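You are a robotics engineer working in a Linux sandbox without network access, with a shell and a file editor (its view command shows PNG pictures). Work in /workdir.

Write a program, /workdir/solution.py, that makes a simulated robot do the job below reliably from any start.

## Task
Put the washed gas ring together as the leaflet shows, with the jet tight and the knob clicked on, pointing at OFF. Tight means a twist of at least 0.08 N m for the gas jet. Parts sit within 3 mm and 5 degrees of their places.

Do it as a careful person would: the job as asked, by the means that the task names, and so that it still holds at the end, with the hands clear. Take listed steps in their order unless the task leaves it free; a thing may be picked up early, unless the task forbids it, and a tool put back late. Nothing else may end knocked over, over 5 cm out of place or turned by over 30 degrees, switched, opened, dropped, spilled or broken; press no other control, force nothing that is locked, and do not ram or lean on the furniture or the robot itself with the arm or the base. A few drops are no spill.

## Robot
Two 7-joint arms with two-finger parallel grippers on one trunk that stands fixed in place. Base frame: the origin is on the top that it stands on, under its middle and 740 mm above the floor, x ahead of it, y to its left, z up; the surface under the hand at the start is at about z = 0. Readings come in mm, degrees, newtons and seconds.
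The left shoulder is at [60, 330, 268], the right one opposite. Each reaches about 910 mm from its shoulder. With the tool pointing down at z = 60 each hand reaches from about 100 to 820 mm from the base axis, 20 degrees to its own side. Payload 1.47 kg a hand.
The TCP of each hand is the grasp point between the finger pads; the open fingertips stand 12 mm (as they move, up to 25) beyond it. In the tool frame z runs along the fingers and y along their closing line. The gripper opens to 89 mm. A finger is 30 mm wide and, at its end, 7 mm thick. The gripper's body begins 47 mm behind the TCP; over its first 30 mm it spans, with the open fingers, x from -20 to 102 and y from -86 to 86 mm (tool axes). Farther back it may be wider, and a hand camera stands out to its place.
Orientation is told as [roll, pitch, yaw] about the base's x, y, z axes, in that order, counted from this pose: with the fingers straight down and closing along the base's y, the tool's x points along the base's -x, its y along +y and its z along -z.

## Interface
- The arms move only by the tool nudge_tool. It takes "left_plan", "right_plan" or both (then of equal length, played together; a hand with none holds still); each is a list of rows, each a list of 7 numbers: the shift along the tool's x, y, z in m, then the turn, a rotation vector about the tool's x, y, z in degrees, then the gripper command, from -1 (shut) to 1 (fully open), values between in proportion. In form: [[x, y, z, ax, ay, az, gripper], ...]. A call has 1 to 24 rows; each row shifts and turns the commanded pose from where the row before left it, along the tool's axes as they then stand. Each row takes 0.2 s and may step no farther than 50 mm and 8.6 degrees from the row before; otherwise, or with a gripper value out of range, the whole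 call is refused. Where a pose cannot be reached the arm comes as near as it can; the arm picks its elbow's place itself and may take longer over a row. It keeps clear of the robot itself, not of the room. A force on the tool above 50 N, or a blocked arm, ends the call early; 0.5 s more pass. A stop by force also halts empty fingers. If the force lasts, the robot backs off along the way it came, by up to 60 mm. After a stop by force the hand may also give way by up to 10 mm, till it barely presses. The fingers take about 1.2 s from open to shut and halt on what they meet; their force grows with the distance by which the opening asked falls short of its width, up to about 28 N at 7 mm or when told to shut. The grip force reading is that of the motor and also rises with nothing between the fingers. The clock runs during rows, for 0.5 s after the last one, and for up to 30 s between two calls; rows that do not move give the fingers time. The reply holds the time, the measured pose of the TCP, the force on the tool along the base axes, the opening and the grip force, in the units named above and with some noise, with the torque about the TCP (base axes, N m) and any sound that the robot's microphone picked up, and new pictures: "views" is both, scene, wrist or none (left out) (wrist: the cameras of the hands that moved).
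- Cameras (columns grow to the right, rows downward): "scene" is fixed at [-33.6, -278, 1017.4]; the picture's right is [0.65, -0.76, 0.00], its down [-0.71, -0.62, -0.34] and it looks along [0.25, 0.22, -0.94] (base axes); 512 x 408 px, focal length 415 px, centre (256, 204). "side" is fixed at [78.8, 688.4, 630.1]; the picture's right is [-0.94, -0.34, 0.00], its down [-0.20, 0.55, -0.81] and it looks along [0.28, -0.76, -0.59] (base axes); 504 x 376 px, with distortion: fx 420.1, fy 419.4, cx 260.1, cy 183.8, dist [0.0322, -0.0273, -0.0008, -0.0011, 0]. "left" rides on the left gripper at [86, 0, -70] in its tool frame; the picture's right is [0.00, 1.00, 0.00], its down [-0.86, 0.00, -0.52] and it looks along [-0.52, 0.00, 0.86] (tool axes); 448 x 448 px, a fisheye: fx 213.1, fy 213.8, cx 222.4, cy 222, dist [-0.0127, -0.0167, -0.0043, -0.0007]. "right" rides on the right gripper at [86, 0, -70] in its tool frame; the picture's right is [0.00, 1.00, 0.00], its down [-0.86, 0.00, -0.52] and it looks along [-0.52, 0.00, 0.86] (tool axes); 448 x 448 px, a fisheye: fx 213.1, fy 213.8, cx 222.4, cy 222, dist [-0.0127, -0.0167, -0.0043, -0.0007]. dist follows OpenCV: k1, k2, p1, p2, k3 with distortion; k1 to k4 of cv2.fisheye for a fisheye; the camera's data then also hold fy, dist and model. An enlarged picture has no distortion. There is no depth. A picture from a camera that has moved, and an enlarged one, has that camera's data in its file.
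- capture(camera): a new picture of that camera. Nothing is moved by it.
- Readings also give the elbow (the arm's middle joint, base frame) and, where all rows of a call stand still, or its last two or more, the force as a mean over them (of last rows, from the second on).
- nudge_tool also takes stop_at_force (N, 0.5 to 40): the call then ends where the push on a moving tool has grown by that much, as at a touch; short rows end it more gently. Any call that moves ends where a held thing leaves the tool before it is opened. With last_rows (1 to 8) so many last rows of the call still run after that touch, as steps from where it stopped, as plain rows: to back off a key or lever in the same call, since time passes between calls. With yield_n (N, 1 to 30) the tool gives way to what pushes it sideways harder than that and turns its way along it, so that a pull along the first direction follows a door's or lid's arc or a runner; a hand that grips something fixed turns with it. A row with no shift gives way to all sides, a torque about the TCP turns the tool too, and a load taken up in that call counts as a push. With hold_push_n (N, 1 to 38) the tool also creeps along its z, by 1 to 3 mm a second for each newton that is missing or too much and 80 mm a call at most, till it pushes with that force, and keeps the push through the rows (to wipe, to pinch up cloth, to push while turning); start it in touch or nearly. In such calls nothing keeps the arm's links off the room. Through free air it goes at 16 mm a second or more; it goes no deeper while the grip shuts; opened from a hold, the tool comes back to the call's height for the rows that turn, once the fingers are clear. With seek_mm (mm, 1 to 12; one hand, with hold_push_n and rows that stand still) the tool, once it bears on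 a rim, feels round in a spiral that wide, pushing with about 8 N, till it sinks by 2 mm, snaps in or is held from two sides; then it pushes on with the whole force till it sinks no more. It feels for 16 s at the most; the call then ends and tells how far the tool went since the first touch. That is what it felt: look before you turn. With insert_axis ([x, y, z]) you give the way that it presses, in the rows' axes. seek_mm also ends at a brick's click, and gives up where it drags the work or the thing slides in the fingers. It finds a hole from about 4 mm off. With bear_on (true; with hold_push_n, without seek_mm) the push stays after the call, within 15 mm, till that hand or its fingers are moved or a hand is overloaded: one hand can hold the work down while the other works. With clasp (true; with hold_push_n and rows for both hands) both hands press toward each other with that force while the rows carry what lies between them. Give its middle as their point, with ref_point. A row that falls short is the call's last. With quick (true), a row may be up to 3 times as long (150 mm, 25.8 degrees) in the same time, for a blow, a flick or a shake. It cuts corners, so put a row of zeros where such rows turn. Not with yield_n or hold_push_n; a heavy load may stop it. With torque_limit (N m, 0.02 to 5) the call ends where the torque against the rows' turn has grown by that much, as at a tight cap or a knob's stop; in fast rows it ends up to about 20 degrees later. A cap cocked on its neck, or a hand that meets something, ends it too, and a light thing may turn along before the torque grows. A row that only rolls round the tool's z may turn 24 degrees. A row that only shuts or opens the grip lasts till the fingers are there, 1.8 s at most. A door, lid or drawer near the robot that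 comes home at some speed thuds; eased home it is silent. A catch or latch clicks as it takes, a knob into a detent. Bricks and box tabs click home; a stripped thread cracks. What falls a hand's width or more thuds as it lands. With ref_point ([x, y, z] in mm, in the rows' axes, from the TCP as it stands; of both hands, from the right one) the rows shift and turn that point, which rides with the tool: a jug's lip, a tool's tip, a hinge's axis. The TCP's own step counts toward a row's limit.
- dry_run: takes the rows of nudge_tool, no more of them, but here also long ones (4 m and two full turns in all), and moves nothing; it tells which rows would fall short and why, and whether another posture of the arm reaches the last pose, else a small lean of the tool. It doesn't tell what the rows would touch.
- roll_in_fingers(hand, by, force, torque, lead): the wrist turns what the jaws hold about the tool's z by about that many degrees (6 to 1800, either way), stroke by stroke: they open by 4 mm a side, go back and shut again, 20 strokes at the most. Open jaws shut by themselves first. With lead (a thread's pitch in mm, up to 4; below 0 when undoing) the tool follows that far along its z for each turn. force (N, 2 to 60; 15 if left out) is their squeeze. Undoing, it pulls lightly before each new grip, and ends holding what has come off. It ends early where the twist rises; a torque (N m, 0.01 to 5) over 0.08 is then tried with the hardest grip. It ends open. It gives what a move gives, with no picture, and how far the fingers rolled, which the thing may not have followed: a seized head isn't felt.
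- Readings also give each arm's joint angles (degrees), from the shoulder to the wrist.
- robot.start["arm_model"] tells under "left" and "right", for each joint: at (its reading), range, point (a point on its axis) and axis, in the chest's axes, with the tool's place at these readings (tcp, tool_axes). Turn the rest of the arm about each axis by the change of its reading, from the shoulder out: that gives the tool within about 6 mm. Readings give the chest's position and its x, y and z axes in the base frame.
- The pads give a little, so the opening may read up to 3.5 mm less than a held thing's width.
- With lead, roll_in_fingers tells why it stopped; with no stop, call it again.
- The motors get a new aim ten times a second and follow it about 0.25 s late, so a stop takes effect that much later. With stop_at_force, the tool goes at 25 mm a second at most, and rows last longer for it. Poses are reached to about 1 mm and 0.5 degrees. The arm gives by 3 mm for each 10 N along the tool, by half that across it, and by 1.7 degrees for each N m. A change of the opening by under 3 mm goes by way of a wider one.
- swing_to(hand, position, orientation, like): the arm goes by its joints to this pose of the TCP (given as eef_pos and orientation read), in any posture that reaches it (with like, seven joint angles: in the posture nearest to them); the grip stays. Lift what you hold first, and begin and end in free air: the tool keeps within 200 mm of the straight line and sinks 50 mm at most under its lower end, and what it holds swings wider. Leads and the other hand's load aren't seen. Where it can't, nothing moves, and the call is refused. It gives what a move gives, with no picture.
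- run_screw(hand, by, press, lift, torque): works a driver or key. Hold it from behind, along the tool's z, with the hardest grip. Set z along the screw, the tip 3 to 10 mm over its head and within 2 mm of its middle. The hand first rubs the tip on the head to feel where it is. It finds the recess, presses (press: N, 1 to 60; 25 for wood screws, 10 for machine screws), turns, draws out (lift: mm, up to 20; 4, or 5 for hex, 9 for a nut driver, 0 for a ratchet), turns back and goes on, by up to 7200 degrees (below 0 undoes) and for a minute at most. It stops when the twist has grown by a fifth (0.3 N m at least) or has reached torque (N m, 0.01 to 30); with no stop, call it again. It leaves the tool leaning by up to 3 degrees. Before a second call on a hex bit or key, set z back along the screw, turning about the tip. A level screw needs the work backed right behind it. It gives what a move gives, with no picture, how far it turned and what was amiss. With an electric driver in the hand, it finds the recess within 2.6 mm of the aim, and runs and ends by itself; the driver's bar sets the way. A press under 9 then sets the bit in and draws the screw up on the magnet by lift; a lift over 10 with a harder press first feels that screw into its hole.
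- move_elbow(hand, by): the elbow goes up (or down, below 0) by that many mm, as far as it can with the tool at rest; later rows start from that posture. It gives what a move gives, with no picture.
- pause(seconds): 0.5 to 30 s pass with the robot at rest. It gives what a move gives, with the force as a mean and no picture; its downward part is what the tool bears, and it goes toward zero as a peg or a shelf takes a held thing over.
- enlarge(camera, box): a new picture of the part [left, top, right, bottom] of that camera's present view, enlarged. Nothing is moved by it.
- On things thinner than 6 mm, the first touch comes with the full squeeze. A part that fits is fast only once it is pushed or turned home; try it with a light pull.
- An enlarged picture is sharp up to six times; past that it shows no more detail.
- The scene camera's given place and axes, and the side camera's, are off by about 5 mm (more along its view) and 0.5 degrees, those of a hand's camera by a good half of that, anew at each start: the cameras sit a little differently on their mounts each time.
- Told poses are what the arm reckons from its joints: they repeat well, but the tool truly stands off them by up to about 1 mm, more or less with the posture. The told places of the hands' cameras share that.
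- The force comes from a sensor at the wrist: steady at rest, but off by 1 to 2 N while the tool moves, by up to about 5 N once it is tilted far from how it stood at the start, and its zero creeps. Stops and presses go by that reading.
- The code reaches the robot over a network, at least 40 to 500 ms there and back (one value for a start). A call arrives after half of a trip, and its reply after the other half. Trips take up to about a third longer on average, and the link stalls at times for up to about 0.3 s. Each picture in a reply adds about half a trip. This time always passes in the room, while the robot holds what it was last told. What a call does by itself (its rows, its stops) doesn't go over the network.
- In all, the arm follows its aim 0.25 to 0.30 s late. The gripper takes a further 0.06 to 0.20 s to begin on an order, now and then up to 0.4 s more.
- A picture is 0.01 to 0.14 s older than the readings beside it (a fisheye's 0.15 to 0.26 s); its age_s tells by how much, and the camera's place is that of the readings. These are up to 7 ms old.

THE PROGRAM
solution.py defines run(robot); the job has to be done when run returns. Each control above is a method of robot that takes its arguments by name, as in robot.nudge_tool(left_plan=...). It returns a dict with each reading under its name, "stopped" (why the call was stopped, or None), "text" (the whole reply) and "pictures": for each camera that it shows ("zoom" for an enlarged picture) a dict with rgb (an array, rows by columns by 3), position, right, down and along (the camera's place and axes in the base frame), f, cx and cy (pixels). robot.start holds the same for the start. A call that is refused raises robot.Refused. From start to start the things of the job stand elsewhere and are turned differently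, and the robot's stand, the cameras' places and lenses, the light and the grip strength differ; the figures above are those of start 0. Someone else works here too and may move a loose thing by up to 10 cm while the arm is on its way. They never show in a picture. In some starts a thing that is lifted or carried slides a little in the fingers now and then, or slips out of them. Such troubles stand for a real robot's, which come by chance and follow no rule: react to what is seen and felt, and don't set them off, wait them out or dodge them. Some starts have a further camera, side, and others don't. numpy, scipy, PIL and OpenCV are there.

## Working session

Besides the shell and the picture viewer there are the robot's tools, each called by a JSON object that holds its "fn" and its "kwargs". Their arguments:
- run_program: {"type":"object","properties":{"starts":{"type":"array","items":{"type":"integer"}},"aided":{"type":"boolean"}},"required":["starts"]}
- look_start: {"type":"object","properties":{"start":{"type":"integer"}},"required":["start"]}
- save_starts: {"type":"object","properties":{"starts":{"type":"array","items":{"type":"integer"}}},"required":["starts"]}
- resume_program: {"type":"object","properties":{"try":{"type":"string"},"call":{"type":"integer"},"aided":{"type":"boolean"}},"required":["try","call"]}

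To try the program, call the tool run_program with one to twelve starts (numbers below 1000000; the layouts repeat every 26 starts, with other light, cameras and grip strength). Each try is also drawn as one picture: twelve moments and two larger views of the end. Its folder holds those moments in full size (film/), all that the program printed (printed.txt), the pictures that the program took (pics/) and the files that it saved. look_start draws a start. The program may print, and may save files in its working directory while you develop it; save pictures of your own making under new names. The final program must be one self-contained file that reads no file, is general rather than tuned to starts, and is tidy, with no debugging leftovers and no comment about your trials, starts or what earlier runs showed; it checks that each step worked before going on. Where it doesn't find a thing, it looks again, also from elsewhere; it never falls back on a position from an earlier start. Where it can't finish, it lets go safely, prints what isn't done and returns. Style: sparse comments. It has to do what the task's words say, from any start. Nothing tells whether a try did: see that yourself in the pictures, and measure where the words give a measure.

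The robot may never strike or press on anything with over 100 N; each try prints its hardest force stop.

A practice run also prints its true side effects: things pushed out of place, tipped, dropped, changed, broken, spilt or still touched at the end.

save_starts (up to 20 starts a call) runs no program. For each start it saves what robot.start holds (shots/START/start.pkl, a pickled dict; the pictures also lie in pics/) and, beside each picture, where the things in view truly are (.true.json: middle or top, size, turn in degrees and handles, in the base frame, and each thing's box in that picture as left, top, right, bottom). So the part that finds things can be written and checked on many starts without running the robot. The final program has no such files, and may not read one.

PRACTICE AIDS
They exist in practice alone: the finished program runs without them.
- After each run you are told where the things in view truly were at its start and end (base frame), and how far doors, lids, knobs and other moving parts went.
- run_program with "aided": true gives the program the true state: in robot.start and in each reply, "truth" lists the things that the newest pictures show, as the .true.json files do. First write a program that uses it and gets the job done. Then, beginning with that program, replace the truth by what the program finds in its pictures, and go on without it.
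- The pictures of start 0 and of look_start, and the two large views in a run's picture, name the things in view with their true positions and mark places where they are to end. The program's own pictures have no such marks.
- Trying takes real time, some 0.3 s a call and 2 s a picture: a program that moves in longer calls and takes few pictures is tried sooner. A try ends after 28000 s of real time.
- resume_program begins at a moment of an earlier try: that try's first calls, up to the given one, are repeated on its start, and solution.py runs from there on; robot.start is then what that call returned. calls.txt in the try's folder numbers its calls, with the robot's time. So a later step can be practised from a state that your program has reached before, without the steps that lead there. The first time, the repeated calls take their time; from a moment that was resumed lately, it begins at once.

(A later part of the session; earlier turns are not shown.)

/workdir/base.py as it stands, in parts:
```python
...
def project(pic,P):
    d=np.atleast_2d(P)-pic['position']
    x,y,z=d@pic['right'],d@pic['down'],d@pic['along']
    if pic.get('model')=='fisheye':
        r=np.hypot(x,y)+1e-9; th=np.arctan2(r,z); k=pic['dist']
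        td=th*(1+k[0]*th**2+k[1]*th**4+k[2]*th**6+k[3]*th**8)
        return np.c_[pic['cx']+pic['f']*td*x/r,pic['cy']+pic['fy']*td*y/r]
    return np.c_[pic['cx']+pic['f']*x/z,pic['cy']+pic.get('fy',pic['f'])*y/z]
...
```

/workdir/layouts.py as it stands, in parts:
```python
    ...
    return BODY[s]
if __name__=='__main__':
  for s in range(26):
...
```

View /workdir/m.png

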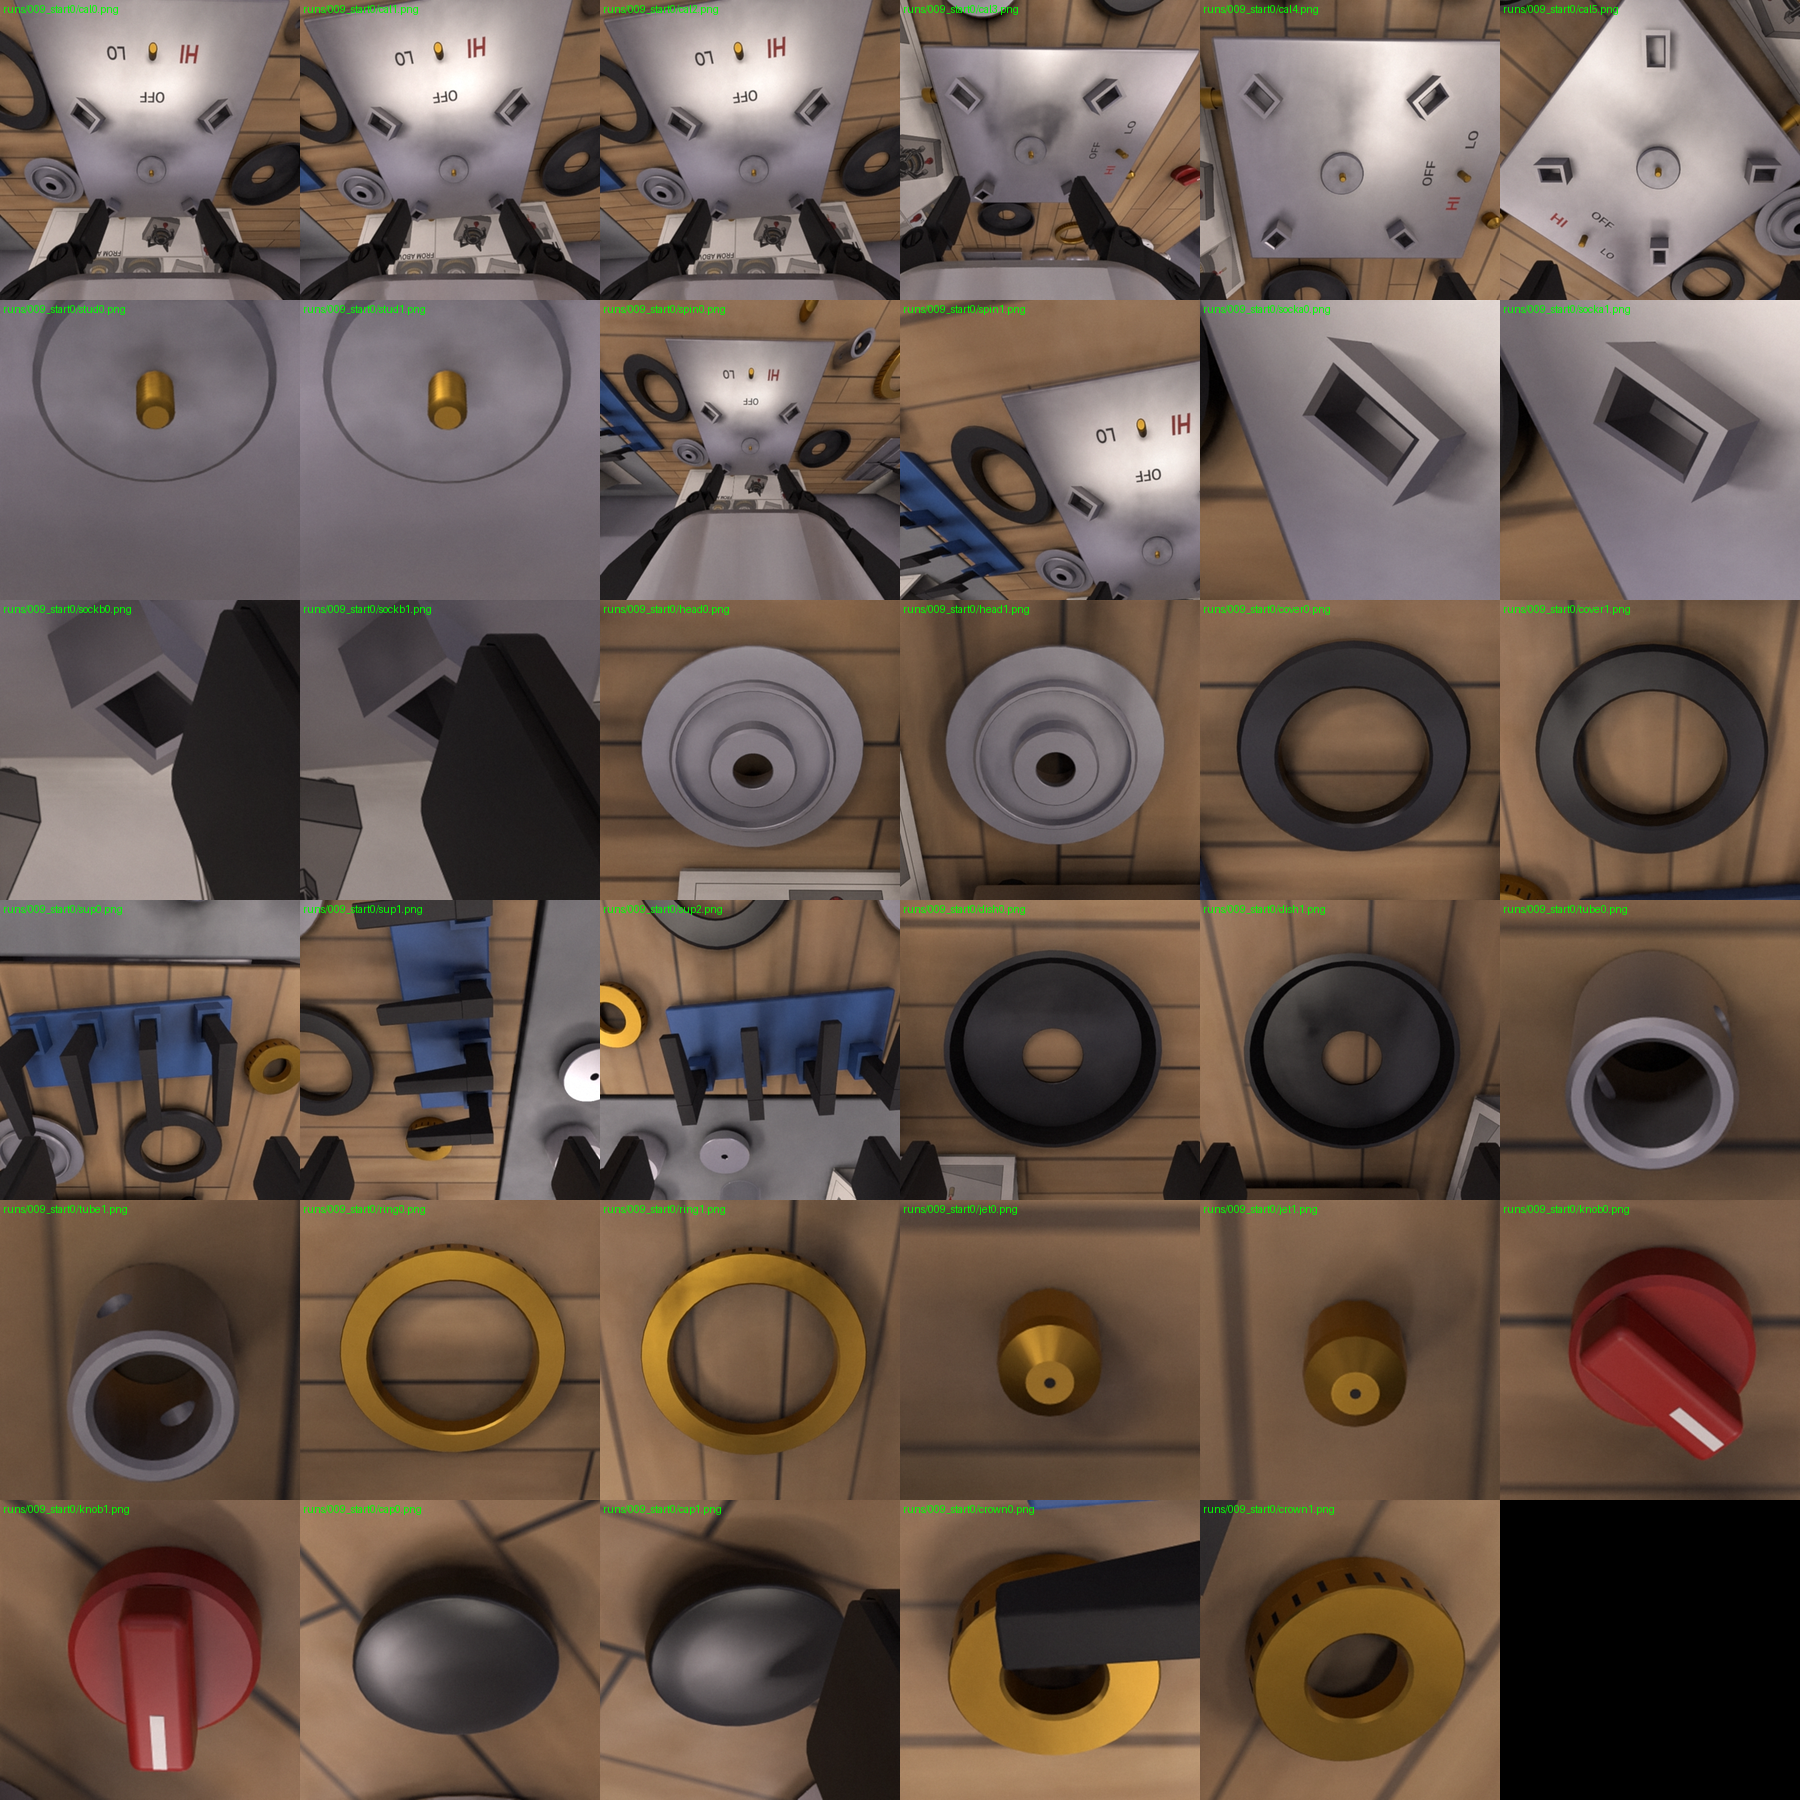

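```bash
cd /workdir
cat > t2.py <<'EOF'
from base import *
def ortho(pic,c,half,z,n=700,step=10,gamma=0.7):
    s=n/(2*half)
    U,V=np.meshgrid(np.arange(n)/s-half,np.arange(n)/s-half)
    P=np.stack([c[0]-V,c[1]-U,0*U+z],-1)
    uv=project(pic,P.reshape(-1,3)).reshape(n,n,2).astype(np.float32)
    im=cv2.remap(pic['rgb'],uv[...,0],uv[...,1],cv2.INTER_CUBIC)
    im=(255*(im/255.)**gamma).astype(np.uint8)
    k=int(half//step)*step
    for u in range(-k,k+1,step):
        for v in range(-k,k+1,step): cv2.circle(im,(int((half-u)*s),int((half-v)*s)),1 if u and v else 2,(0,120,255),-1)
        cv2.putText(im,str(u),(int((half-u)*s)-8,n-4),0,0.35,(0,255,0)); cv2.putText(im,str(u),(2,int((half-u)*s)+3),0,0.35,(0,255,0))
    return im
L=lambda n,r='004': pickle.load(open(f'runs/{r}_start0/{n}.pkl','rb'))
if __name__=='__main__':
    out=[ortho(L('body0'),(414,-75),150,58,step=20),ortho(L('spin0'),(314,-75),45,58,step=5),ortho(L('body1'),(414,-75),150,58,step=20),ortho(L('sock0'),(347,-142),25,74,step=5)]
    cv2.imwrite('m.png',np.vstack([np.hstack(out[:2]),np.hstack(out[2:])])[:,:,::-1])
EOF
python3 t2.py
```

```text
(no output)
```

View /workdir/m.png

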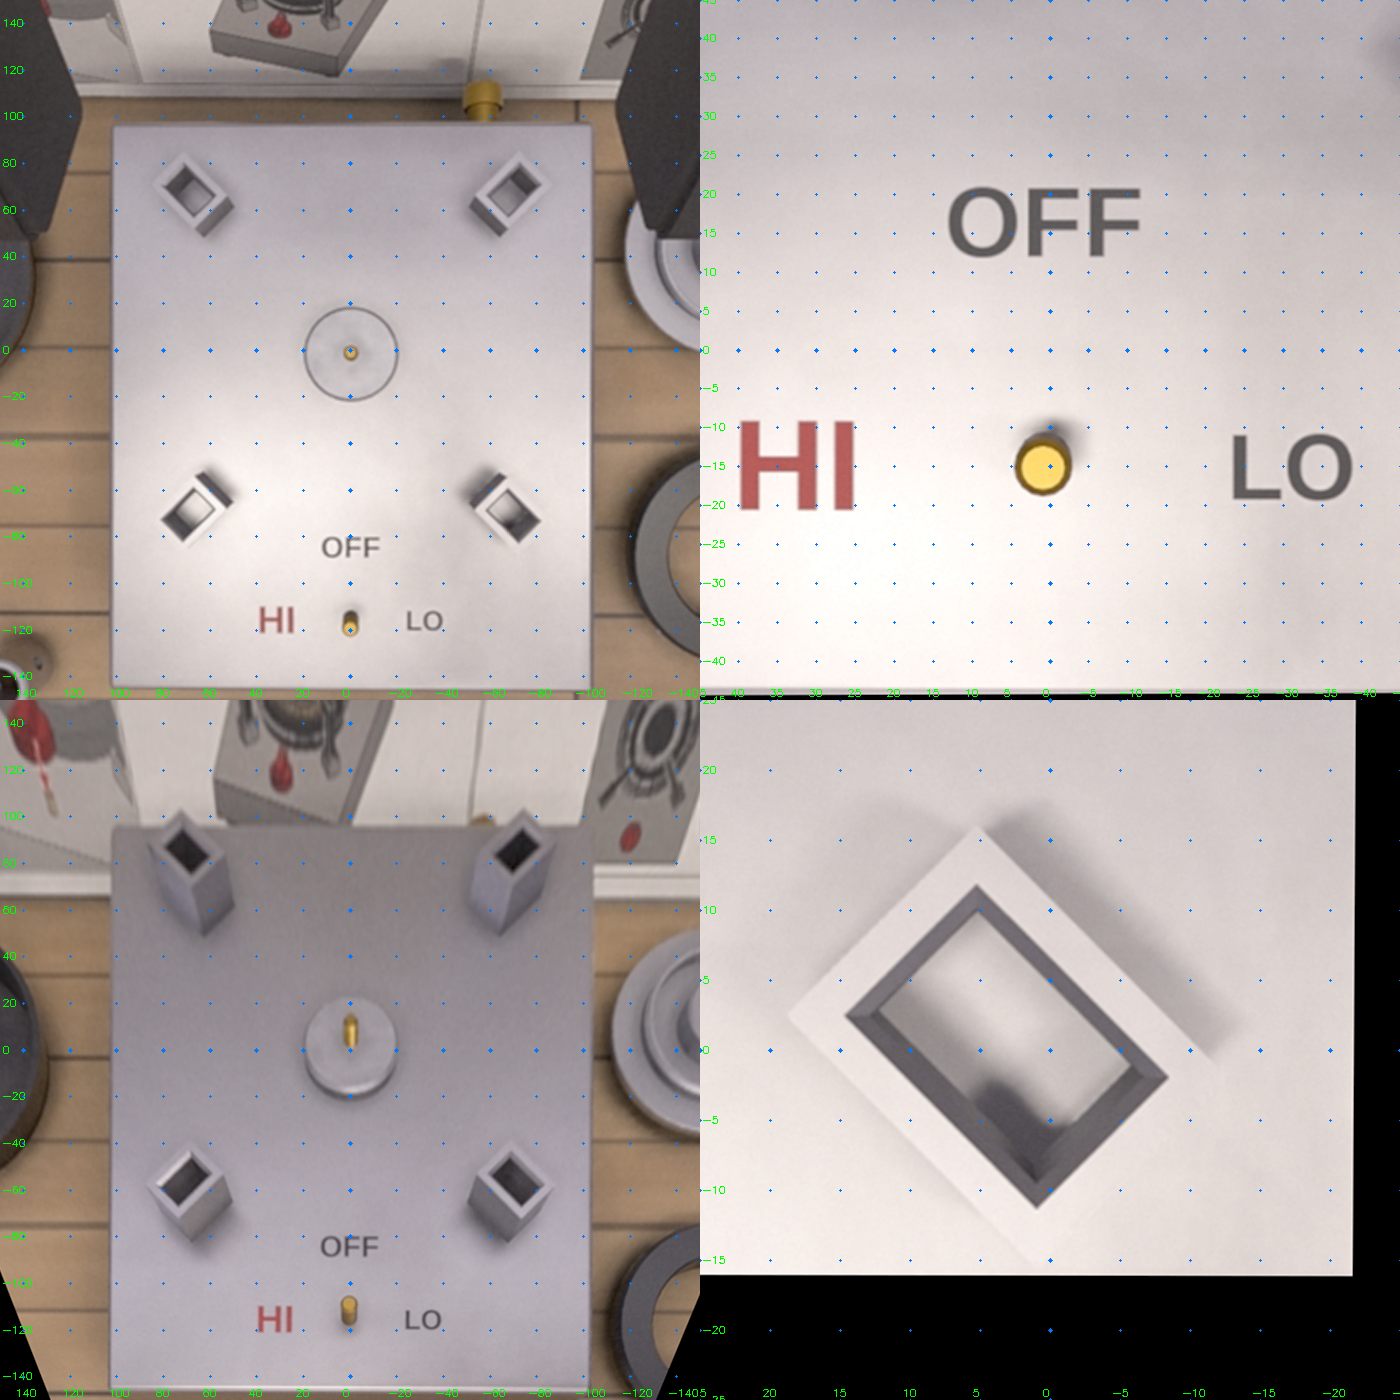

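```bash
mkdir -p /workdir/src; cd /workdir; cat > src/a_geometry.py <<'EOF'
"""Puts the gas ring together. Lengths are in mm and angles in degrees; poses are 4 x 4 matrices."""
import re
from collections import namedtuple

import cv2
import numpy as np
from scipy.ndimage import gaussian_filter1d, map_coordinates
from scipy.optimize import least_squares
from scipy.spatial.transform import Rotation


class Trouble(Exception):
    """A step did not work and may be tried again."""


# ---------------------------------------------------------------- geometry

DOWN = np.diag([-1.0, 1.0, -1.0, 1.0])


def shift(x=0.0, y=0.0, z=0.0):
    pose = np.eye(4)
    pose[:3, 3] = x, y, z
    return pose


def turn(x=0.0, y=0.0, z=0.0):
    pose = np.eye(4)
    pose[:3, :3] = Rotation.from_rotvec([x, y, z], degrees=True).as_matrix()
    return pose


def twist(six):
    return shift(*six[:3]) @ turn(*six[3:])


def untwist(pose):
    return np.r_[pose[:3, 3], Rotation.from_matrix(pose[:3, :3]).as_rotvec(degrees=True)]


def inverse(pose):
    return np.linalg.inv(pose)


def carry(pose, points):
    return np.asarray(points, float) @ pose[:3, :3].T + pose[:3, 3]


def bearing(vector):
    return np.degrees(np.arctan2(vector[1], vector[0]))


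def wrap(angle):
    return (angle + 180) % 360 - 180


def tilt(pose):
    return np.degrees(np.arccos(np.clip(pose[2, 2], -1, 1)))


def apart(a, b):
    """Level distance between two poses."""
    return np.linalg.norm(a[:2, 3] - b[:2, 3])


def level(pose, z=None):
    return shift(*pose[:2, 3], pose[2, 3] if z is None else z) @ turn(z=bearing(pose[:2, 0]))


def grid(low, high, step):
    axes = [np.linspace(a, b, int(np.ceil((b - a) / step)) + 1) for a, b in zip(low, high)]
    return np.stack(np.meshgrid(*axes, indexing="ij"), -1).reshape(-1, len(axes))


class Shape:
    """A rigid thing: the edges that a camera can see and the solids that it fills."""

    def __init__(self, name):
        self.name = name
        self.points = np.zeros((0, 3))
        self.tangents = np.zeros((0, 3))
        self.boxes = []
        self.lathes = []

    def add(self, points, tangents, at):
        self.points = np.r_[self.points, carry(at, points)]
        self.tangents = np.r_[self.tangents, tangents @ at[:3, :3].T]
        return self

    def line(self, corners, at=np.eye(4), step=2.0, closed=True):
        corners = np.array(corners, float)
        for a, b in zip(corners if closed else corners[:-1], np.roll(corners, -1, 0)):
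            length = np.linalg.norm(b - a)
            n = max(1, int(length / step))
            self.add(a + np.outer((np.arange(n) + 1) / (n + 1), b - a), np.tile((b - a) / length, (n, 1)), at)
        return self

    def rectangle(self, x0, x1, y0, y1, z, **options):
        return self.line([(x0, y0, z), (x1, y0, z), (x1, y1, z), (x0, y1, z)], **options)

    def circle(self, r, z, at=np.eye(4)):
        a = np.linspace(0, 2 * np.pi, int(24 + 1.5 * r), endpoint=False)
        return self.add(np.c_[r * np.cos(a), r * np.sin(a), z + 0 * a], np.c_[-np.sin(a), np.cos(a), 0 * a], at)

    def lathe(self, profile, at=np.eye(4), plain=()):
        """A solid of revolution; every corner of the (r, z) profile but the plain ones is an edge."""
        for i, (r, z) in enumerate(profile):
            if r > 0 and i not in plain:
                self.circle(r, z, at)
        corners = np.round(np.array(profile) * 10).astype(np.int32)
        mask = np.zeros(corners.max(0)[::-1] + 2, np.uint8)
        self.lathes.append((at[:3, 3], cv2.fillPoly(mask, [corners], 1) > 0))
        return self

    def box(self, low, high, at=np.eye(4)):
        self.boxes.append((inverse(at), np.array(low, float), np.array(high, float)))
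        return self

    def solid(self, points):
        inside = np.zeros(points.shape[:-1], bool)
        for into, low, high in self.boxes:
            local = carry(into, points)
            inside |= np.all((local > low) & (local < high), -1)
        for origin, mask in self.lathes:
            local = (points - origin) * 10
            r, z = np.hypot(local[..., 0], local[..., 1]).round(), local[..., 2].round()
            inside |= mask[np.clip(z, -1, len(mask) - 1).astype(int), np.minimum(r, mask.shape[1] - 1).astype(int)]
        return inside
EOF
cat > src/c_vision.py <<'EOF'


# ---------------------------------------------------------------- vision

Match = namedtuple("Match", "view points normals targets weights")
Fit = namedtuple("Fit", "pose score count matches")
RAY = np.cumsum(np.minimum(0.7 * 1.25 ** np.arange(44), 4.0))


class View:
    """A picture with its camera. `hiding` lists (shape, pose) pairs that may cover things in it."""

    def __init__(self, picture, mount=np.eye(4), hiding=()):
        self.told = np.eye(4)
        self.told[:3] = np.column_stack([picture[k] for k in ("right", "down", "along", "position")])
        self.pose = self.told @ mount
        self.focal = np.array([picture["f"], picture.get("fy", picture["f"])])
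        self.centre = np.array([picture["cx"], picture["cy"]])
        self.model, self.dist = picture.get("model"), picture.get("dist")
        self.rgb = cv2.GaussianBlur(picture["rgb"].astype(np.float32), (0, 0), 0.7)
        self.size = np.array(self.rgb.shape[1::-1])
        self.hiding = list(hiding)

    def project(self, points, camera=None):
        local = carry(inverse(self.pose if camera is None else camera), points)
        r = np.maximum(np.hypot(local[..., 0], local[..., 1]), 1e-9)
        angle = np.minimum(np.arctan2(r, local[..., 2]), 1.45)
        if self.model == "fisheye":
            spread = angle * (1 + sum(k * angle ** (2 * i + 2) for i, k in enumerate(self.dist)))
        else:
            spread = np.tan(angle)
        return self.centre + self.focal * local[..., :2] * (spread / r)[..., None] + PIXEL_ORIGIN

    def framed(self, pixels, border=3):
        inside = np.all((pixels > border) & (pixels < self.size - border), -1)
        if self.model == "fisheye":
            inside &= np.linalg.norm(pixels - self.centre, axis=-1) < self.focal[0]
        return inside

    def sees(self, points, hiding=()):
        seen = self.framed(self.project(points))
        way = self.pose[:3, 3] - points[seen]
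        distance = np.linalg.norm(way, axis=1, keepdims=True)
        rays = points[seen, None] + (way / distance)[:, None] * RAY[:, None]
        hidden = np.zeros(rays.shape[:2], bool)
        for shape, pose in [*self.hiding, *hiding]:
            hidden |= shape.solid(carry(inverse(pose), rays))
        seen[seen] = ~(hidden & (RAY < distance - 25)).any(1)
        return seen

    def colours(self, pixels):
        at = [pixels[..., 1], pixels[..., 0]]
        return np.stack([map_coordinates(self.rgb[..., c], at, order=1, mode="nearest") for c in range(3)], -1)

    def scale(self, point):
        """Pixels to a mm at this point."""
        pixels = self.project(point + np.array([[0, 0, 0], [1, 0, 0], [0, 1, 0.0]]))
        return np.linalg.norm(pixels[1:] - pixels[0], axis=1).max()


PIXEL_ORIGIN = -0.5


def edge_peaks(view, pixels, normals, reach):
    """Places and strengths of the picture's edges along each normal."""
    offsets = np.arange(-reach - 2, reach + 3.0)
    along = normals[:, None, ::-1] * [1, -1]
    lines = pixels[:, None] + offsets[:, None] * normals[:, None]
    profile = sum(view.colours(lines + k * along) for k in (-1.2, 0, 1.2)) / 3
    slope = np.linalg.norm(profile[:, 2:] - profile[:, :-2], axis=-1)
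    before, here, after = slope[:, :-2], slope[:, 1:-1], slope[:, 2:]
    peak = (here > before) & (here >= after)
    places = offsets[2:-2] + peak * 0.5 * (before - after) / np.minimum(before - 2 * here + after, -1e-6)
    contrast = here / (gaussian_filter1d(profile.sum(-1), 3, axis=1)[:, 2:-2] + 60)
    return places, peak * contrast ** 2 / (contrast ** 2 + 0.025 ** 2)


def best_slide(normals, strengths, reach):
    """The shift in the picture that lays most model edges on picture edges."""
    energy = gaussian_filter1d(strengths, 1.0, axis=1)
    slides = grid([-reach] * 2, [reach] * 2, max(1.0, reach / 20))
    slides = slides[np.linalg.norm(slides, axis=1) <= reach]
    columns = np.round(slides @ normals.T).astype(int) + reach
    return slides[energy[np.arange(len(normals)), columns].sum(1).argmax()]


def fit(views, shape, pose, freedom, reach=3.0):
    """Lays the shape's edges on the pictures. `freedom` is how far the pose may be off, axis by axis."""
    start, freedom, change = pose, np.array(freedom, float), np.zeros(6)
    for stage, span in enumerate((reach, 1.2, 0.7)):
        found = []
        for view in views:
            seen = view.sees(carry(pose, shape.points), [(shape, pose)])
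            if seen.sum() < 12:
                continue
            points = shape.points[seen]
            pixels = view.project(carry(pose, points))
            along = view.project(carry(pose, points + 0.1 * shape.tangents[seen])) - pixels
            normals = along[:, ::-1] * [1, -1] / np.linalg.norm(along, axis=1, keepdims=True)
            moved = [view.project(carry(start @ twist(change + 0.01 * e), points)) for e in np.eye(6)]
            slopes = np.einsum("kni,ni->nk", np.array(moved) - pixels, normals) / 0.01
            width = int(np.clip(span * view.scale(carry(pose, points.mean(0))), 3, 70))
            places, strengths = edge_peaks(view, pixels, normals, width)
            first = normals @ best_slide(normals, strengths, width) if stage == 0 else np.zeros(len(points))
            found.append([view, points, pixels, normals, slopes, places, strengths, first, width])
        if not found:
            return Fit(pose, 0.0, 0, [])
        for part in (0.25, 0.2, 0.16, 0.12, 0.1, 0.08, 0.06, 0.0):
            matrix, vector, matches = np.diag(freedom ** -2), -change * freedom ** -2, []
            for view, points, pixels, normals, slopes, places, strengths, guess, width in found:
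                pull = strengths * np.exp(-0.5 * ((places - guess[:, None]) / max(part * width, 0.8)) ** 2)
                target = (pull * places).sum(1) / (pull.sum(1) + 1e-9)
                weight = np.minimum(pull.sum(1), 1)
                matrix += slopes.T @ (slopes * weight[:, None]) / 4
                vector += slopes.T @ (weight * target) / 4
                matches.append(Match(view, points, normals, (normals * pixels).sum(1) + target, weight))
            step = np.linalg.solve(matrix, vector)
            for item in found:
                item[7] = item[4] @ step
        change += step
        pose = start @ twist(change)
    weights = np.concatenate([m.weights for m in matches])
    return Fit(pose, weights.mean(), len(weights), matches)
EOF
cat > dev.py <<'EOF'
import glob,pickle
def load(names=None):
    src=''.join(open(f).read() for f in sorted(glob.glob('/workdir/src/*.py')) if names is None or f.split('/')[-1][0] in names)
    g={'__name__':'sol'}; exec(compile(src,'sol','exec'),g); return g
L=lambda n,r='004': pickle.load(open(f'/workdir/runs/{r}_start0/{n}.pkl','rb'))
def overlay(G,view,shape,pose,up=2,text=''):
    import cv2,numpy as np
    im=cv2.resize((255*(view.rgb/255)**0.7).astype(np.uint8),None,fx=up,fy=up,interpolation=cv2.INTER_CUBIC)
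    P=G['carry'](pose,shape.points); seen=view.sees(P,[(shape,pose)])
    for u in view.project(P[seen]): cv2.circle(im,tuple(np.round(((u+.5)*up-.5)*8).astype(int)),8,(0,255,0),-1,cv2.LINE_AA,3)
    cv2.putText(im,text,(5,20),0,0.6,(255,255,0),2)
    return im
def sheet(ims,out='m.png',cols=3):
    import cv2,numpy as np
    h=max(i.shape[0] for i in ims); w=max(i.shape[1] for i in ims)
    S=np.zeros((h*((len(ims)+cols-1)//cols),w*cols,3),np.uint8)
    for k,i in enumerate(ims): S[k//cols*h:k//cols*h+i.shape[0],k%cols*w:k%cols*w+i.shape[1]]=i
    cv2.imwrite('/workdir/'+out,S[:,:,::-1])
EOF
cat > t3.py <<'EOF'
import dev; from dev import L
G=dev.load('ac'); globals().update({k:v for k,v in G.items() if k!='__name__'})
D0=dict(top=58,x0=-143.5,x1=98,hw=103.5,sr=92,sh=76,sl=12.3,sw=9.4,il=9.6,iw=6.6,br=19,bz=65,br2=20,bz2=64,ur=2.1,uz=75,ur2=3,uz2=74.1,px=-113.5,pr=2.5,pz=73,pr2=3.4,pz2=72,
  hx0=-119.3,hx1=-108,hy0=24.4,hy1=26.8,hy2=29.2,hy3=31.5,hy4=36.6,hy5=38.9,fx0=-86.7,fx1=-78.1,fy0=2.0,fy1=0.2,fy2=-5.9,fy3=-7.7,lx0=-117.9,lx1=-109.6,ly0=-24.3,ly1=-26.1)
def body(d):
    d=type('D',(),d); s=Shape('body')
    def ln(a,b,n,at=np.eye(4)):
        a,b=np.array(a,float),np.array(b,float); s.add(a+np.outer((np.arange(n)+1)/(n+1),b-a),np.tile((b-a)/np.linalg.norm(b-a),(n,1)),at)
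    def rect(x0,x1,y0,y1,z,n,at=np.eye(4)):
        c=[(x0,y0,z),(x1,y0,z),(x1,y1,z),(x0,y1,z)]
        for i in range(4): ln(c[i],c[(i+1)%4],n,at)
    def circ(r,z,at=np.eye(4)):
        a=np.linspace(0,2*np.pi,36,endpoint=False); s.add(np.c_[r*np.cos(a), r*np.sin(a), z+0*a], np.c_[-np.sin(a), np.cos(a), 0*a], at)
    rect(d.x0,d.x1,-d.hw,d.hw,d.top-.5,25)
    s.box((d.x0+1,-d.hw+1,5),(d.x1-1,d.hw-1,d.top-1))
    for a in (45,135,225,315):
        at=turn(z=a)@shift(d.sr)
        rect(-d.sl,d.sl,-d.sw,d.sw,d.sh,7,at); rect(-d.il,d.il,-d.iw,d.iw,d.sh,7,at)
        for i in (-1,1):
            for j in (-1,1): ln((i*d.sl,j*d.sw,d.top),(i*d.sl,j*d.sw,d.sh),6,at)
        s.box((-d.sl,-d.sw,d.top),(d.sl,d.sw,d.sh),at)
    circ(d.br,d.bz);circ(d.br2,d.bz2);circ(d.ur,d.uz);circ(d.ur2,d.uz2);circ(d.pr,d.pz,shift(d.px));circ(d.pr2,d.pz2,shift(d.px))
    s.lathe([(0,58),(d.br2,58),(d.br2,d.bz2),(d.br,d.bz),(d.ur2,d.bz),(d.ur2,d.uz2),(d.ur,d.uz),(0,d.uz)],plain=range(9))
    s.lathe([(0,58),(d.pr2,58),(d.pr2,d.pz2),(d.pr,d.pz),(0,d.pz)],shift(d.px),plain=range(9))
    for pre,ys in (('h',range(6)),('f',range(4)),('l',range(2))):
        x0,x1=getattr(d,pre+'x0'),getattr(d,pre+'x1')
        for i in ys: ln((x0,getattr(d,f'{pre}y{i}'),d.top),(x1,getattr(d,f'{pre}y{i}'),d.top),4)
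    for y0,y1 in ((d.hy0,d.hy1),(d.hy2,d.hy3),(d.hy4,d.hy5)):
        for x in (d.hx0,d.hx1): ln((x,y0,d.top),(x,y1,d.top),1)
    for y in (d.fy0,d.fy2): ln((d.fx1,y,d.top),(d.fx1,y-6.5,d.top),3)
    ln((d.lx0,d.ly0,d.top),(d.lx0,d.ly0-6.3,d.top),3)
    return s
names=[(n,'009') for n in 'cal0 cal1 cal3 cal4 cal5 cal6 stud0 stud3 socka0 socka3 sockb3 spin3'.split()]+[(n,'004') for n in 'body0 body1 stud0 stud1 spin0 spin1 sock0 sock1'.split()]
pics=[L(*n) for n in names]
d=dict(D0); mount=np.zeros(6); B=np.array([412.5,-75,0,0,0,0.]); keys=[k for k in d]; per=np.zeros((len(pics),6))
for it in range(4):
    s=body(d); M=[]; ims=[]
    for n,p,e in zip(names,pics,per):
        v=View(p,twist(mount+e)); f=fit([v],s,twist(B),[2,2,1,.3,.3,.3],4 if it==0 else 1.5)
        m=f.matches[0]; idx=[np.argmin(np.linalg.norm(s.points-q,axis=1)) for q in m.points]
        M.append((m,idx)); ims.append(dev.overlay(G,v,s,f.pose,1,f'{n[0]} {f.score:.2f}'))
    def res(x):
        s=body(dict(zip(keys,x[12:12+len(keys)]))); P=carry(twist(x[6:12]),s.points); pe=x[12+len(keys):].reshape(-1,6)
        r=[(((m.view.project(P[idx],m.view.told@twist(x[:6]+e))*m.normals).sum(1)-m.targets)*np.sqrt(m.weights)) for (m,idx),e in zip(M,pe)]
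        return np.concatenate(r+[x[:6]/[3,3,3,.3,.3,.3]*.3,x[8:12]/[.3,.05,.05,.2],(x[12:12+len(keys)]-[D0[k] for k in keys])/2,(pe/[.2,.2,.2,.03,.03,.03]).ravel()*.7])
    x=np.r_[mount,B,[d[k] for k in keys],per.ravel()]
    r=least_squares(res,x,loss='soft_l1',f_scale=0.5,max_nfev=4); x=r.x
    mount,B,d,per=x[:6],x[6:12],dict(zip(keys,x[12:12+len(keys)])),x[12+len(keys):].reshape(-1,6)
    print(np.round(mount,2),np.round(B,2),r.cost)
print({k:round(float(v),2) for k,v in d.items()}); print(np.round(per,2)); pickle_=__import__('pickle'); pickle_.dump(mount,open('mount0.pkl','wb'))
dev.sheet(ims[:12],cols=4)
EOF
time python3 t3.py
```

```text
[0. 0. 0. 0. 0. 0.] [412.5 -75.    0.    0.    0.    0. ] 4415.030338295849
[0. 0. 0. 0. 0. 0.] [412.5 -75.    0.    0.    0.    0. ] 3653.8397308534245
[0. 0. 0. 0. 0. 0.] [412.5 -75.    0.    0.    0.    0. ] 3653.8397308534245
[0. 0. 0. 0. 0. 0.] [412.5 -75.    0.    0.    0.    0. ] 3653.8397308534245
{'top': 58.0, 'x0': -143.5, 'x1': 98.0, 'hw': 103.5, 'sr': 92.0, 'sh': 76.0, 'sl': 12.3, 'sw': 9.4, 'il': 9.6, 'iw': 6.6, 'br': 19.0, 'bz': 65.0, 'br2': 20.0, 'bz2': 64.0, 'ur': 2.1, 'uz': 75.0, 'ur2': 3.0, 'uz2': 74.1, 'px': -113.5, 'pr': 2.5, 'pz': 73.0, 'pr2': 3.4, 'pz2': 72.0, 'hx0': -119.3, 'hx1': -108.0, 'hy0': 24.4, 'hy1': 26.8, 'hy2': 29.2, 'hy3': 31.5, 'hy4': 36.6, 'hy5': 38.9, 'fx0': -86.7, 'fx1': -78.1, 'fy0': 2.0, 'fy1': 0.2, 'fy2': -5.9, 'fy3': -7.7, 'lx0': -117.9, 'lx1': -109.6, 'ly0': -24.3, 'ly1': -26.1}
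[[0. 0. 0. 0. 0. 0.]
 [0. 0. 0. 0. 0. 0.]
 [0. 0. 0. 0. 0. 0.]
 [0. 0. 0. 0. 0. 0.]
 [0. 0. 0. 0. 0. 0.]
 [0. 0. 0. 0. 0. 0.]
 [0. 0. 0. 0. 0. 0.]
 [0. 0. 0. 0. 0. 0.]
 [0. 0. 0. 0. 0. 0.]
 [0. 0. 0. 0. 0. 0.]
 [0. 0. 0. 0. 0. 0.]
 [0. 0. 0. 0. 0. 0.]
 [0. 0. 0. 0. 0. 0.]
 [0. 0. 0. 0. 0. 0.]
 [0. 0. 0. 0. 0. 0.]
 [0. 0. 0. 0. 0. 0.]
 [0. 0. 0. 0. 0. 0.]
 [0. 0. 0. 0. 0. 0.]
 [0. 0. 0. 0. 0. 0.]
 [0. 0. 0. 0. 0. 0.]]
real	0m6.345s
user	0m7.081s
sys	0m0.239s
```

```bash
cd /workdir; cat >> dev.py <<'EOF'
def gn(res,x,iters=3,c=0.6,nrob=None):
    import numpy as np
    for _ in range(iters):
        r=res(x); J=np.array([(res(x+1e-3*e)-r)/1e-3 for e in np.eye(len(x))]).T
        dx=np.zeros(len(x))
        for k in range(6):
            e=r+J@dx; w=1/(1+(e/c)**2) if k else np.ones(len(e))
            if nrob: w[nrob:]=1
            dx=-np.linalg.solve(J.T@(J*w[:,None]),J.T@(w*r))
        x=x+dx
    return x,np.median(np.abs(res(x)[:nrob]))
EOF
python3 - <<'EOF'
s=open('/workdir/t3.py').read()
s=s.replace("r=least_squares(res,x,loss='soft_l1',f_scale=0.5,max_nfev=4); x=r.x","x,cost=dev.gn(res,x,1,nrob=sum(len(i) for _,i in M))").replace("r.cost","cost").replace("print(np.round(per,2))","print(np.abs(per).max(0))")
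open('/workdir/t3.py','w').write(s)
EOF
time python3 t3.py
```

```text
[-2.07 -0.91  1.45  0.05  0.28  0.  ] [ 4.1153e+02 -7.5400e+01 -1.1000e-01 -3.0000e-02 -4.0000e-02 -1.5000e-01] 0.2073800681726642
[-2.37 -0.81  1.14  0.07  0.37  0.05] [ 4.1146e+02 -7.5470e+01 -1.2000e-01 -8.0000e-02 -3.0000e-02 -1.6000e-01] 0.19349326936950084
[-2.51 -0.75  0.95  0.09  0.4   0.05] [ 4.1143e+02 -7.5530e+01 -1.2000e-01 -1.1000e-01 -3.0000e-02 -1.6000e-01] 0.17773554367192465
[-2.52 -0.73  0.86  0.09  0.4   0.05] [ 4.1143e+02 -7.5540e+01 -1.2000e-01 -1.1000e-01 -2.0000e-02 -1.5000e-01] 0.1737989780490322
{'top': 58.58, 'x0': -142.48, 'x1': 97.75, 'hw': 101.9, 'sr': 92.15, 'sh': 76.37, 'sl': 12.47, 'sw': 9.45, 'il': 9.55, 'iw': 6.53, 'br': 18.56, 'bz': 63.99, 'br2': 20.1, 'bz2': 62.5, 'ur': 2.01, 'uz': 74.14, 'ur2': 3.02, 'uz2': 72.55, 'px': -112.19, 'pr': 2.5, 'pz': 72.43, 'pr2': 3.48, 'pz2': 71.33, 'hx0': -118.75, 'hx1': -107.45, 'hy0': 24.46, 'hy1': 26.8, 'hy2': 29.17, 'hy3': 31.51, 'hy4': 36.51, 'hy5': 38.85, 'fx0': -86.7, 'fx1': -77.66, 'fy0': 2.12, 'fy1': 0.38, 'fy2': -5.71, 'fy3': -7.49, 'lx0': -117.29, 'lx1': -109.58, 'ly0': -24.05, 'ly1': -25.74}
[0.41669353 0.35255462 0.42849137 0.03113863 0.0339057  0.04691538]
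real	0m5.485s
user	0m6.088s
sys	0m0.140s
```

View /workdir/m.png

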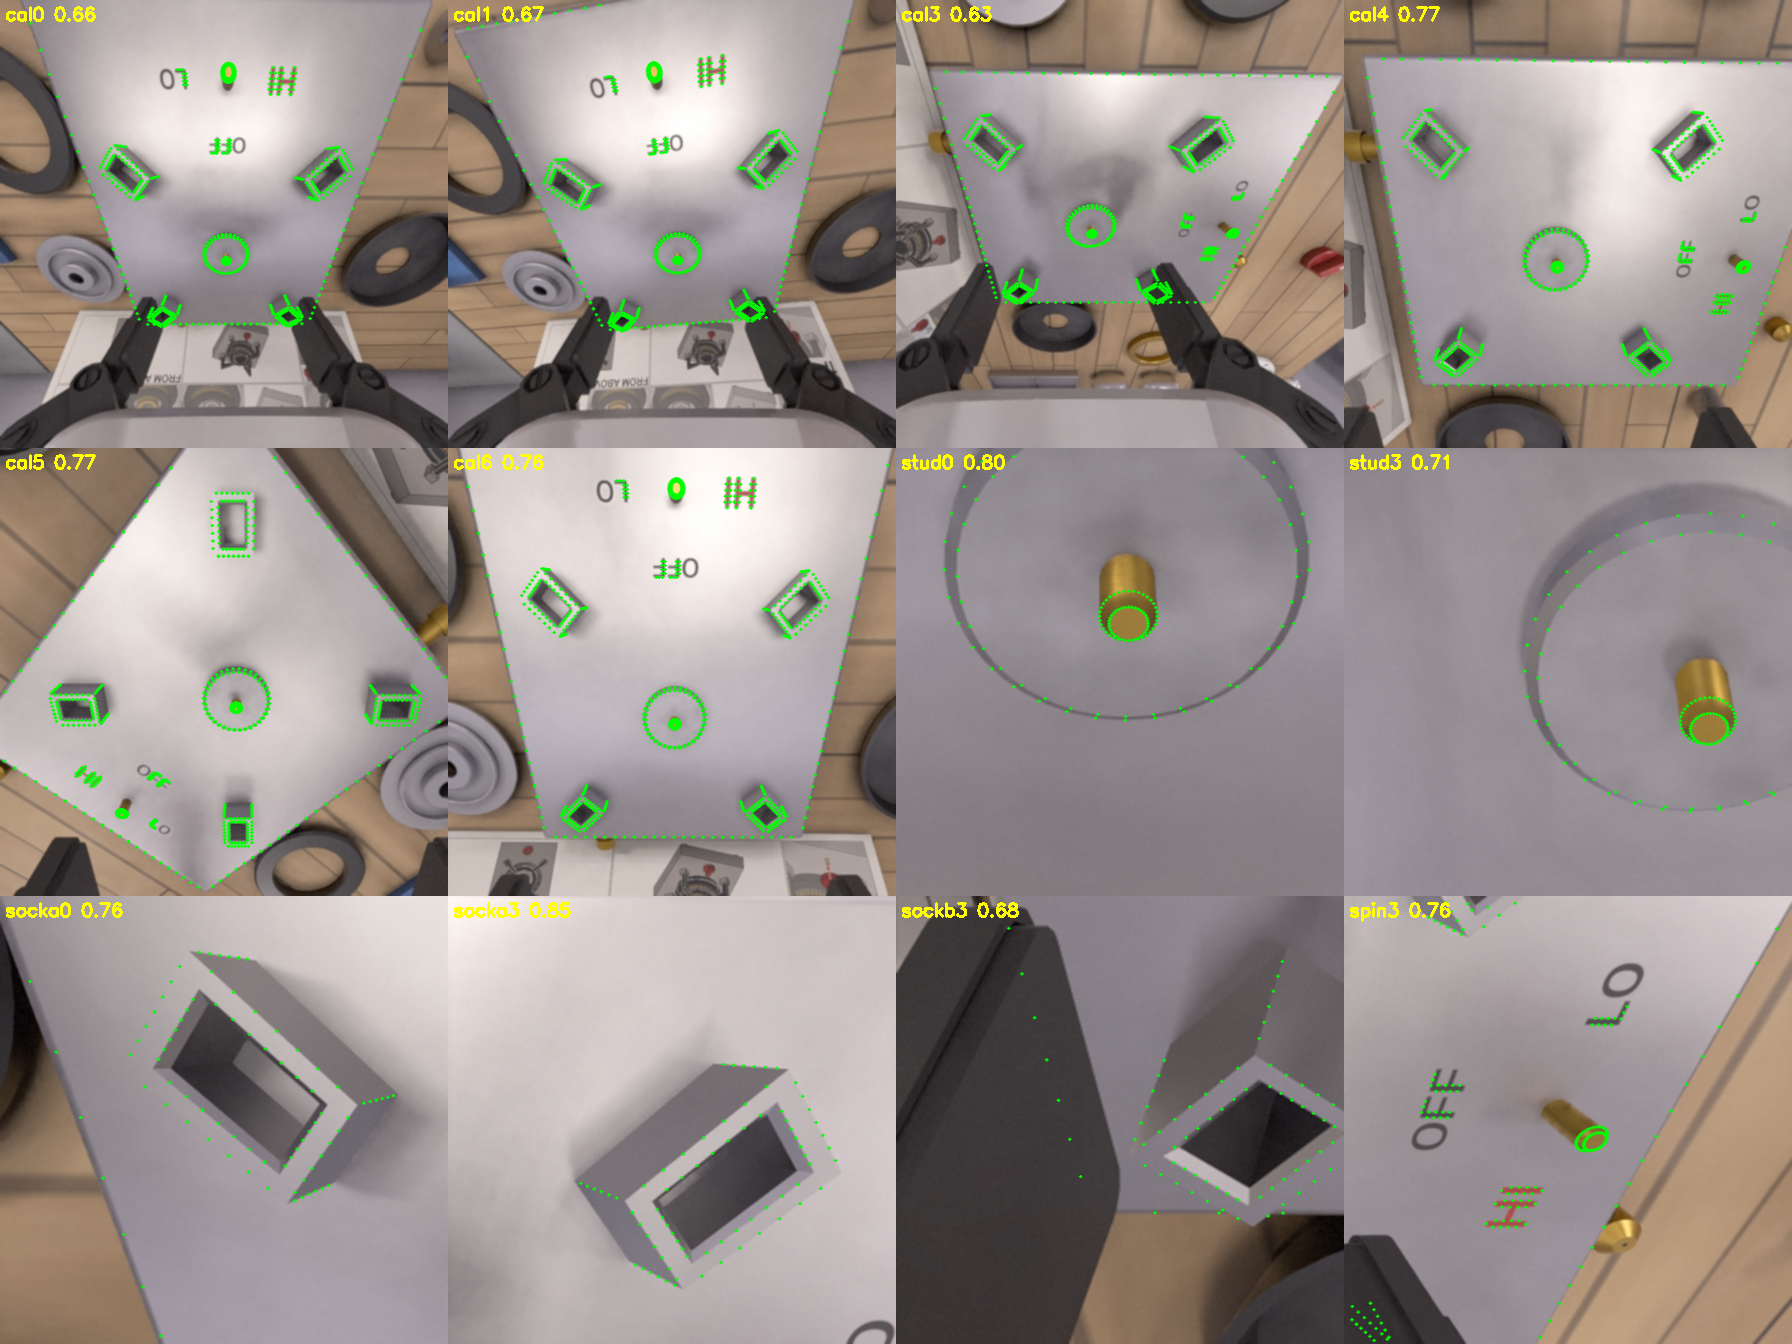

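```bash
cd /workdir
cat > t4.py <<'EOF'
import dev,pickle,sys; from dev import L
G=dev.load('ac'); globals().update({k:v for k,v in G.items() if k!='__name__'})
mount=twist(pickle.load(open('mount0.pkl','rb')))
P={'dish':((453,150),[(20.7,0),(65,0),(69,19),(65.5,19),(62,2.5),(20.7,2.5)],()),
'jet':((215,7),[(0,0),(8.7,0),(8.7,14.5),(4,19),(0.9,19),(0,18.9)],()),
'tube':((257,91),[(9.5,0),(14,0),(14,29),(13,30),(11,30),(9.5,28.5)],()),
'head':((466,-260),[(9,0),(20,0),(20,6),(52,6),(52,12),(38.5,12),(38.5,16),(37.5,17),(36,17),(35.5,12),(20,12),(20,23),(19,24),(9.5,24),(9,23)],(0,1,2)),
'ring':((267,232),[(39,0),(52,0),(52,11.7),(51.7,12),(40,12),(39,11)],()),
'cover':((316,-265),[(35,0),(38.5,0),(38.5,6),(54,6),(54,11.5),(52.5,13),(36.5,13),(35,11.5)],(1,2)),
'crown':((229,-367),[(12,0),(25,0),(25,15.7),(24.7,16),(13,16),(12,15)],(0,)),
'cap':((123,-212),[(0,0),(11,0),(11,6),(27,6),(27,12),(25,13.5),(0,15)],(1,2)),
'knob':((103,8),[(0,0),(18,0),(18,10.5),(16.5,12),(0,12)],())}
ims=[]
for n,(c,prof,plain) in P.items():
    if n not in sys.argv[1:]: continue
    pics=[L(n+k,'009') for k in '01']+[L(n+k) for k in '01']
    right=n in('head','cover','crown','cap')
    views=[View(p,mount if k<2 or right else np.eye(4)) for k,p in enumerate(pics)]
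    prof=np.array(prof,float); p0=prof.copy(); cen=np.tile([c[0]-.5,c[1]-.5,0.],(4,1))
    ed=[i for i,(r,z) in enumerate(prof) if r>0 and i not in plain]
    for it in range(5):
        s=Shape(n).lathe([tuple(q) for q in prof],plain=plain)
        owner=np.concatenate([[i]*int(24+1.5*prof[i,0]) for i in ed]); unit=s.points[:,:2]/np.linalg.norm(s.points[:,:2],axis=1)[:,None]
        M=[]
        for v,cc in zip(views,cen):
            f=fit([v],s,shift(*cc),[2,2,.05,.01,.01,.01],4 if it==0 else 1.5); m=f.matches[0]
            idx=np.array([np.argmin(np.linalg.norm(s.points-q,axis=1)) for q in m.points]); M.append((m,idx,f))
        def res(x):
            cs=x[:12].reshape(4,3); pr=x[12:].reshape(-1,2); Q=np.c_[unit*pr[owner,0:1],pr[owner,1]]
            r=[((m.view.project(Q[idx]+cc)*m.normals).sum(1)-m.targets)*np.sqrt(m.weights) for (m,idx,f),cc in zip(M,cs)]
            return np.concatenate(r+[cs[:,2]/[.2,.2,.2 if right else 2,.2 if right else 2]*2,((cs-cs[0])[:,:2]/np.array([.2,.2,.2 if right else 3,.2 if right else 3])[:,None]).ravel(),(pr-p0).ravel()/3,[(pr[:,1].max()-p0[:,1].max())/.05]])
        x,c_=dev.gn(res,np.r_[cen.ravel(),prof.ravel()],1,nrob=sum(len(m[1]) for m in M)); cen=x[:12].reshape(4,3); prof=np.maximum(x[12:].reshape(-1,2),0)
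    wt=np.zeros(len(prof)); ct=np.zeros(len(prof))
    for m,idx,f in M: np.add.at(wt,owner[idx],m.weights); np.add.at(ct,owner[idx],1)
    print(n,np.round(cen[0],1),round(c_,2),[(round(float(r),1),round(float(z),1),round(float(w/max(c,1)),1)) for (r,z),w,c in zip(prof,wt,ct)])
    for k in (0,2,3): ims.append(dev.overlay(G,views[k],s,M[k][2].pose,1,f'{n} {M[k][2].score:.2f}'))
dev.sheet(ims,cols=3)
EOF
time python3 t4.py dish jet tube head
```

```text
dish [452.9 149.5  -0. ] 0.16 [(21.4, 0.2, 0.6), (65.3, 0.0, 0.2), (69.5, 19.0, 0.6), (65.8, 19.1, 0.7), (61.0, 4.0, 0.7), (20.4, 2.1, 0.6)]
jet [2.147e+02 6.000e+00 1.000e-01] 0.15 [(0.0, 0.0, 0.0), (8.8, 0.1, 0.4), (8.6, 15.0, 0.8), (4.0, 19.0, 1.0), (0.9, 19.0, 1.0), (0.0, 18.9, 0.0)]
tube [256.5  89.9   0. ] 0.13 [(9.7, 0.3, 0.3), (13.8, 0.0, 0.3), (14.1, 29.0, 0.6), (13.1, 30.0, 0.8), (11.0, 30.0, 0.7), (9.8, 28.8, 0.7)]
head [ 4.658e+02 -2.605e+02  1.000e-01] 0.15 [(9.0, 0.0, 0.0), (20.0, 0.0, 0.0), (20.0, 6.0, 0.0), (51.5, 5.2, 0.1), (51.8, 12.8, 0.9), (38.5, 12.8, 0.9), (38.5, 17.6, 0.7), (37.0, 18.9, 0.8), (35.4, 18.4, 0.8), (35.1, 12.8, 0.8), (20.0, 12.8, 0.8), (20.1, 22.9, 0.8), (18.9, 24.0, 0.9), (9.0, 23.7, 0.9), (9.0, 23.7, 0.9)]
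real	0m2.310s
user	0m3.304s
sys	0m0.082s
```

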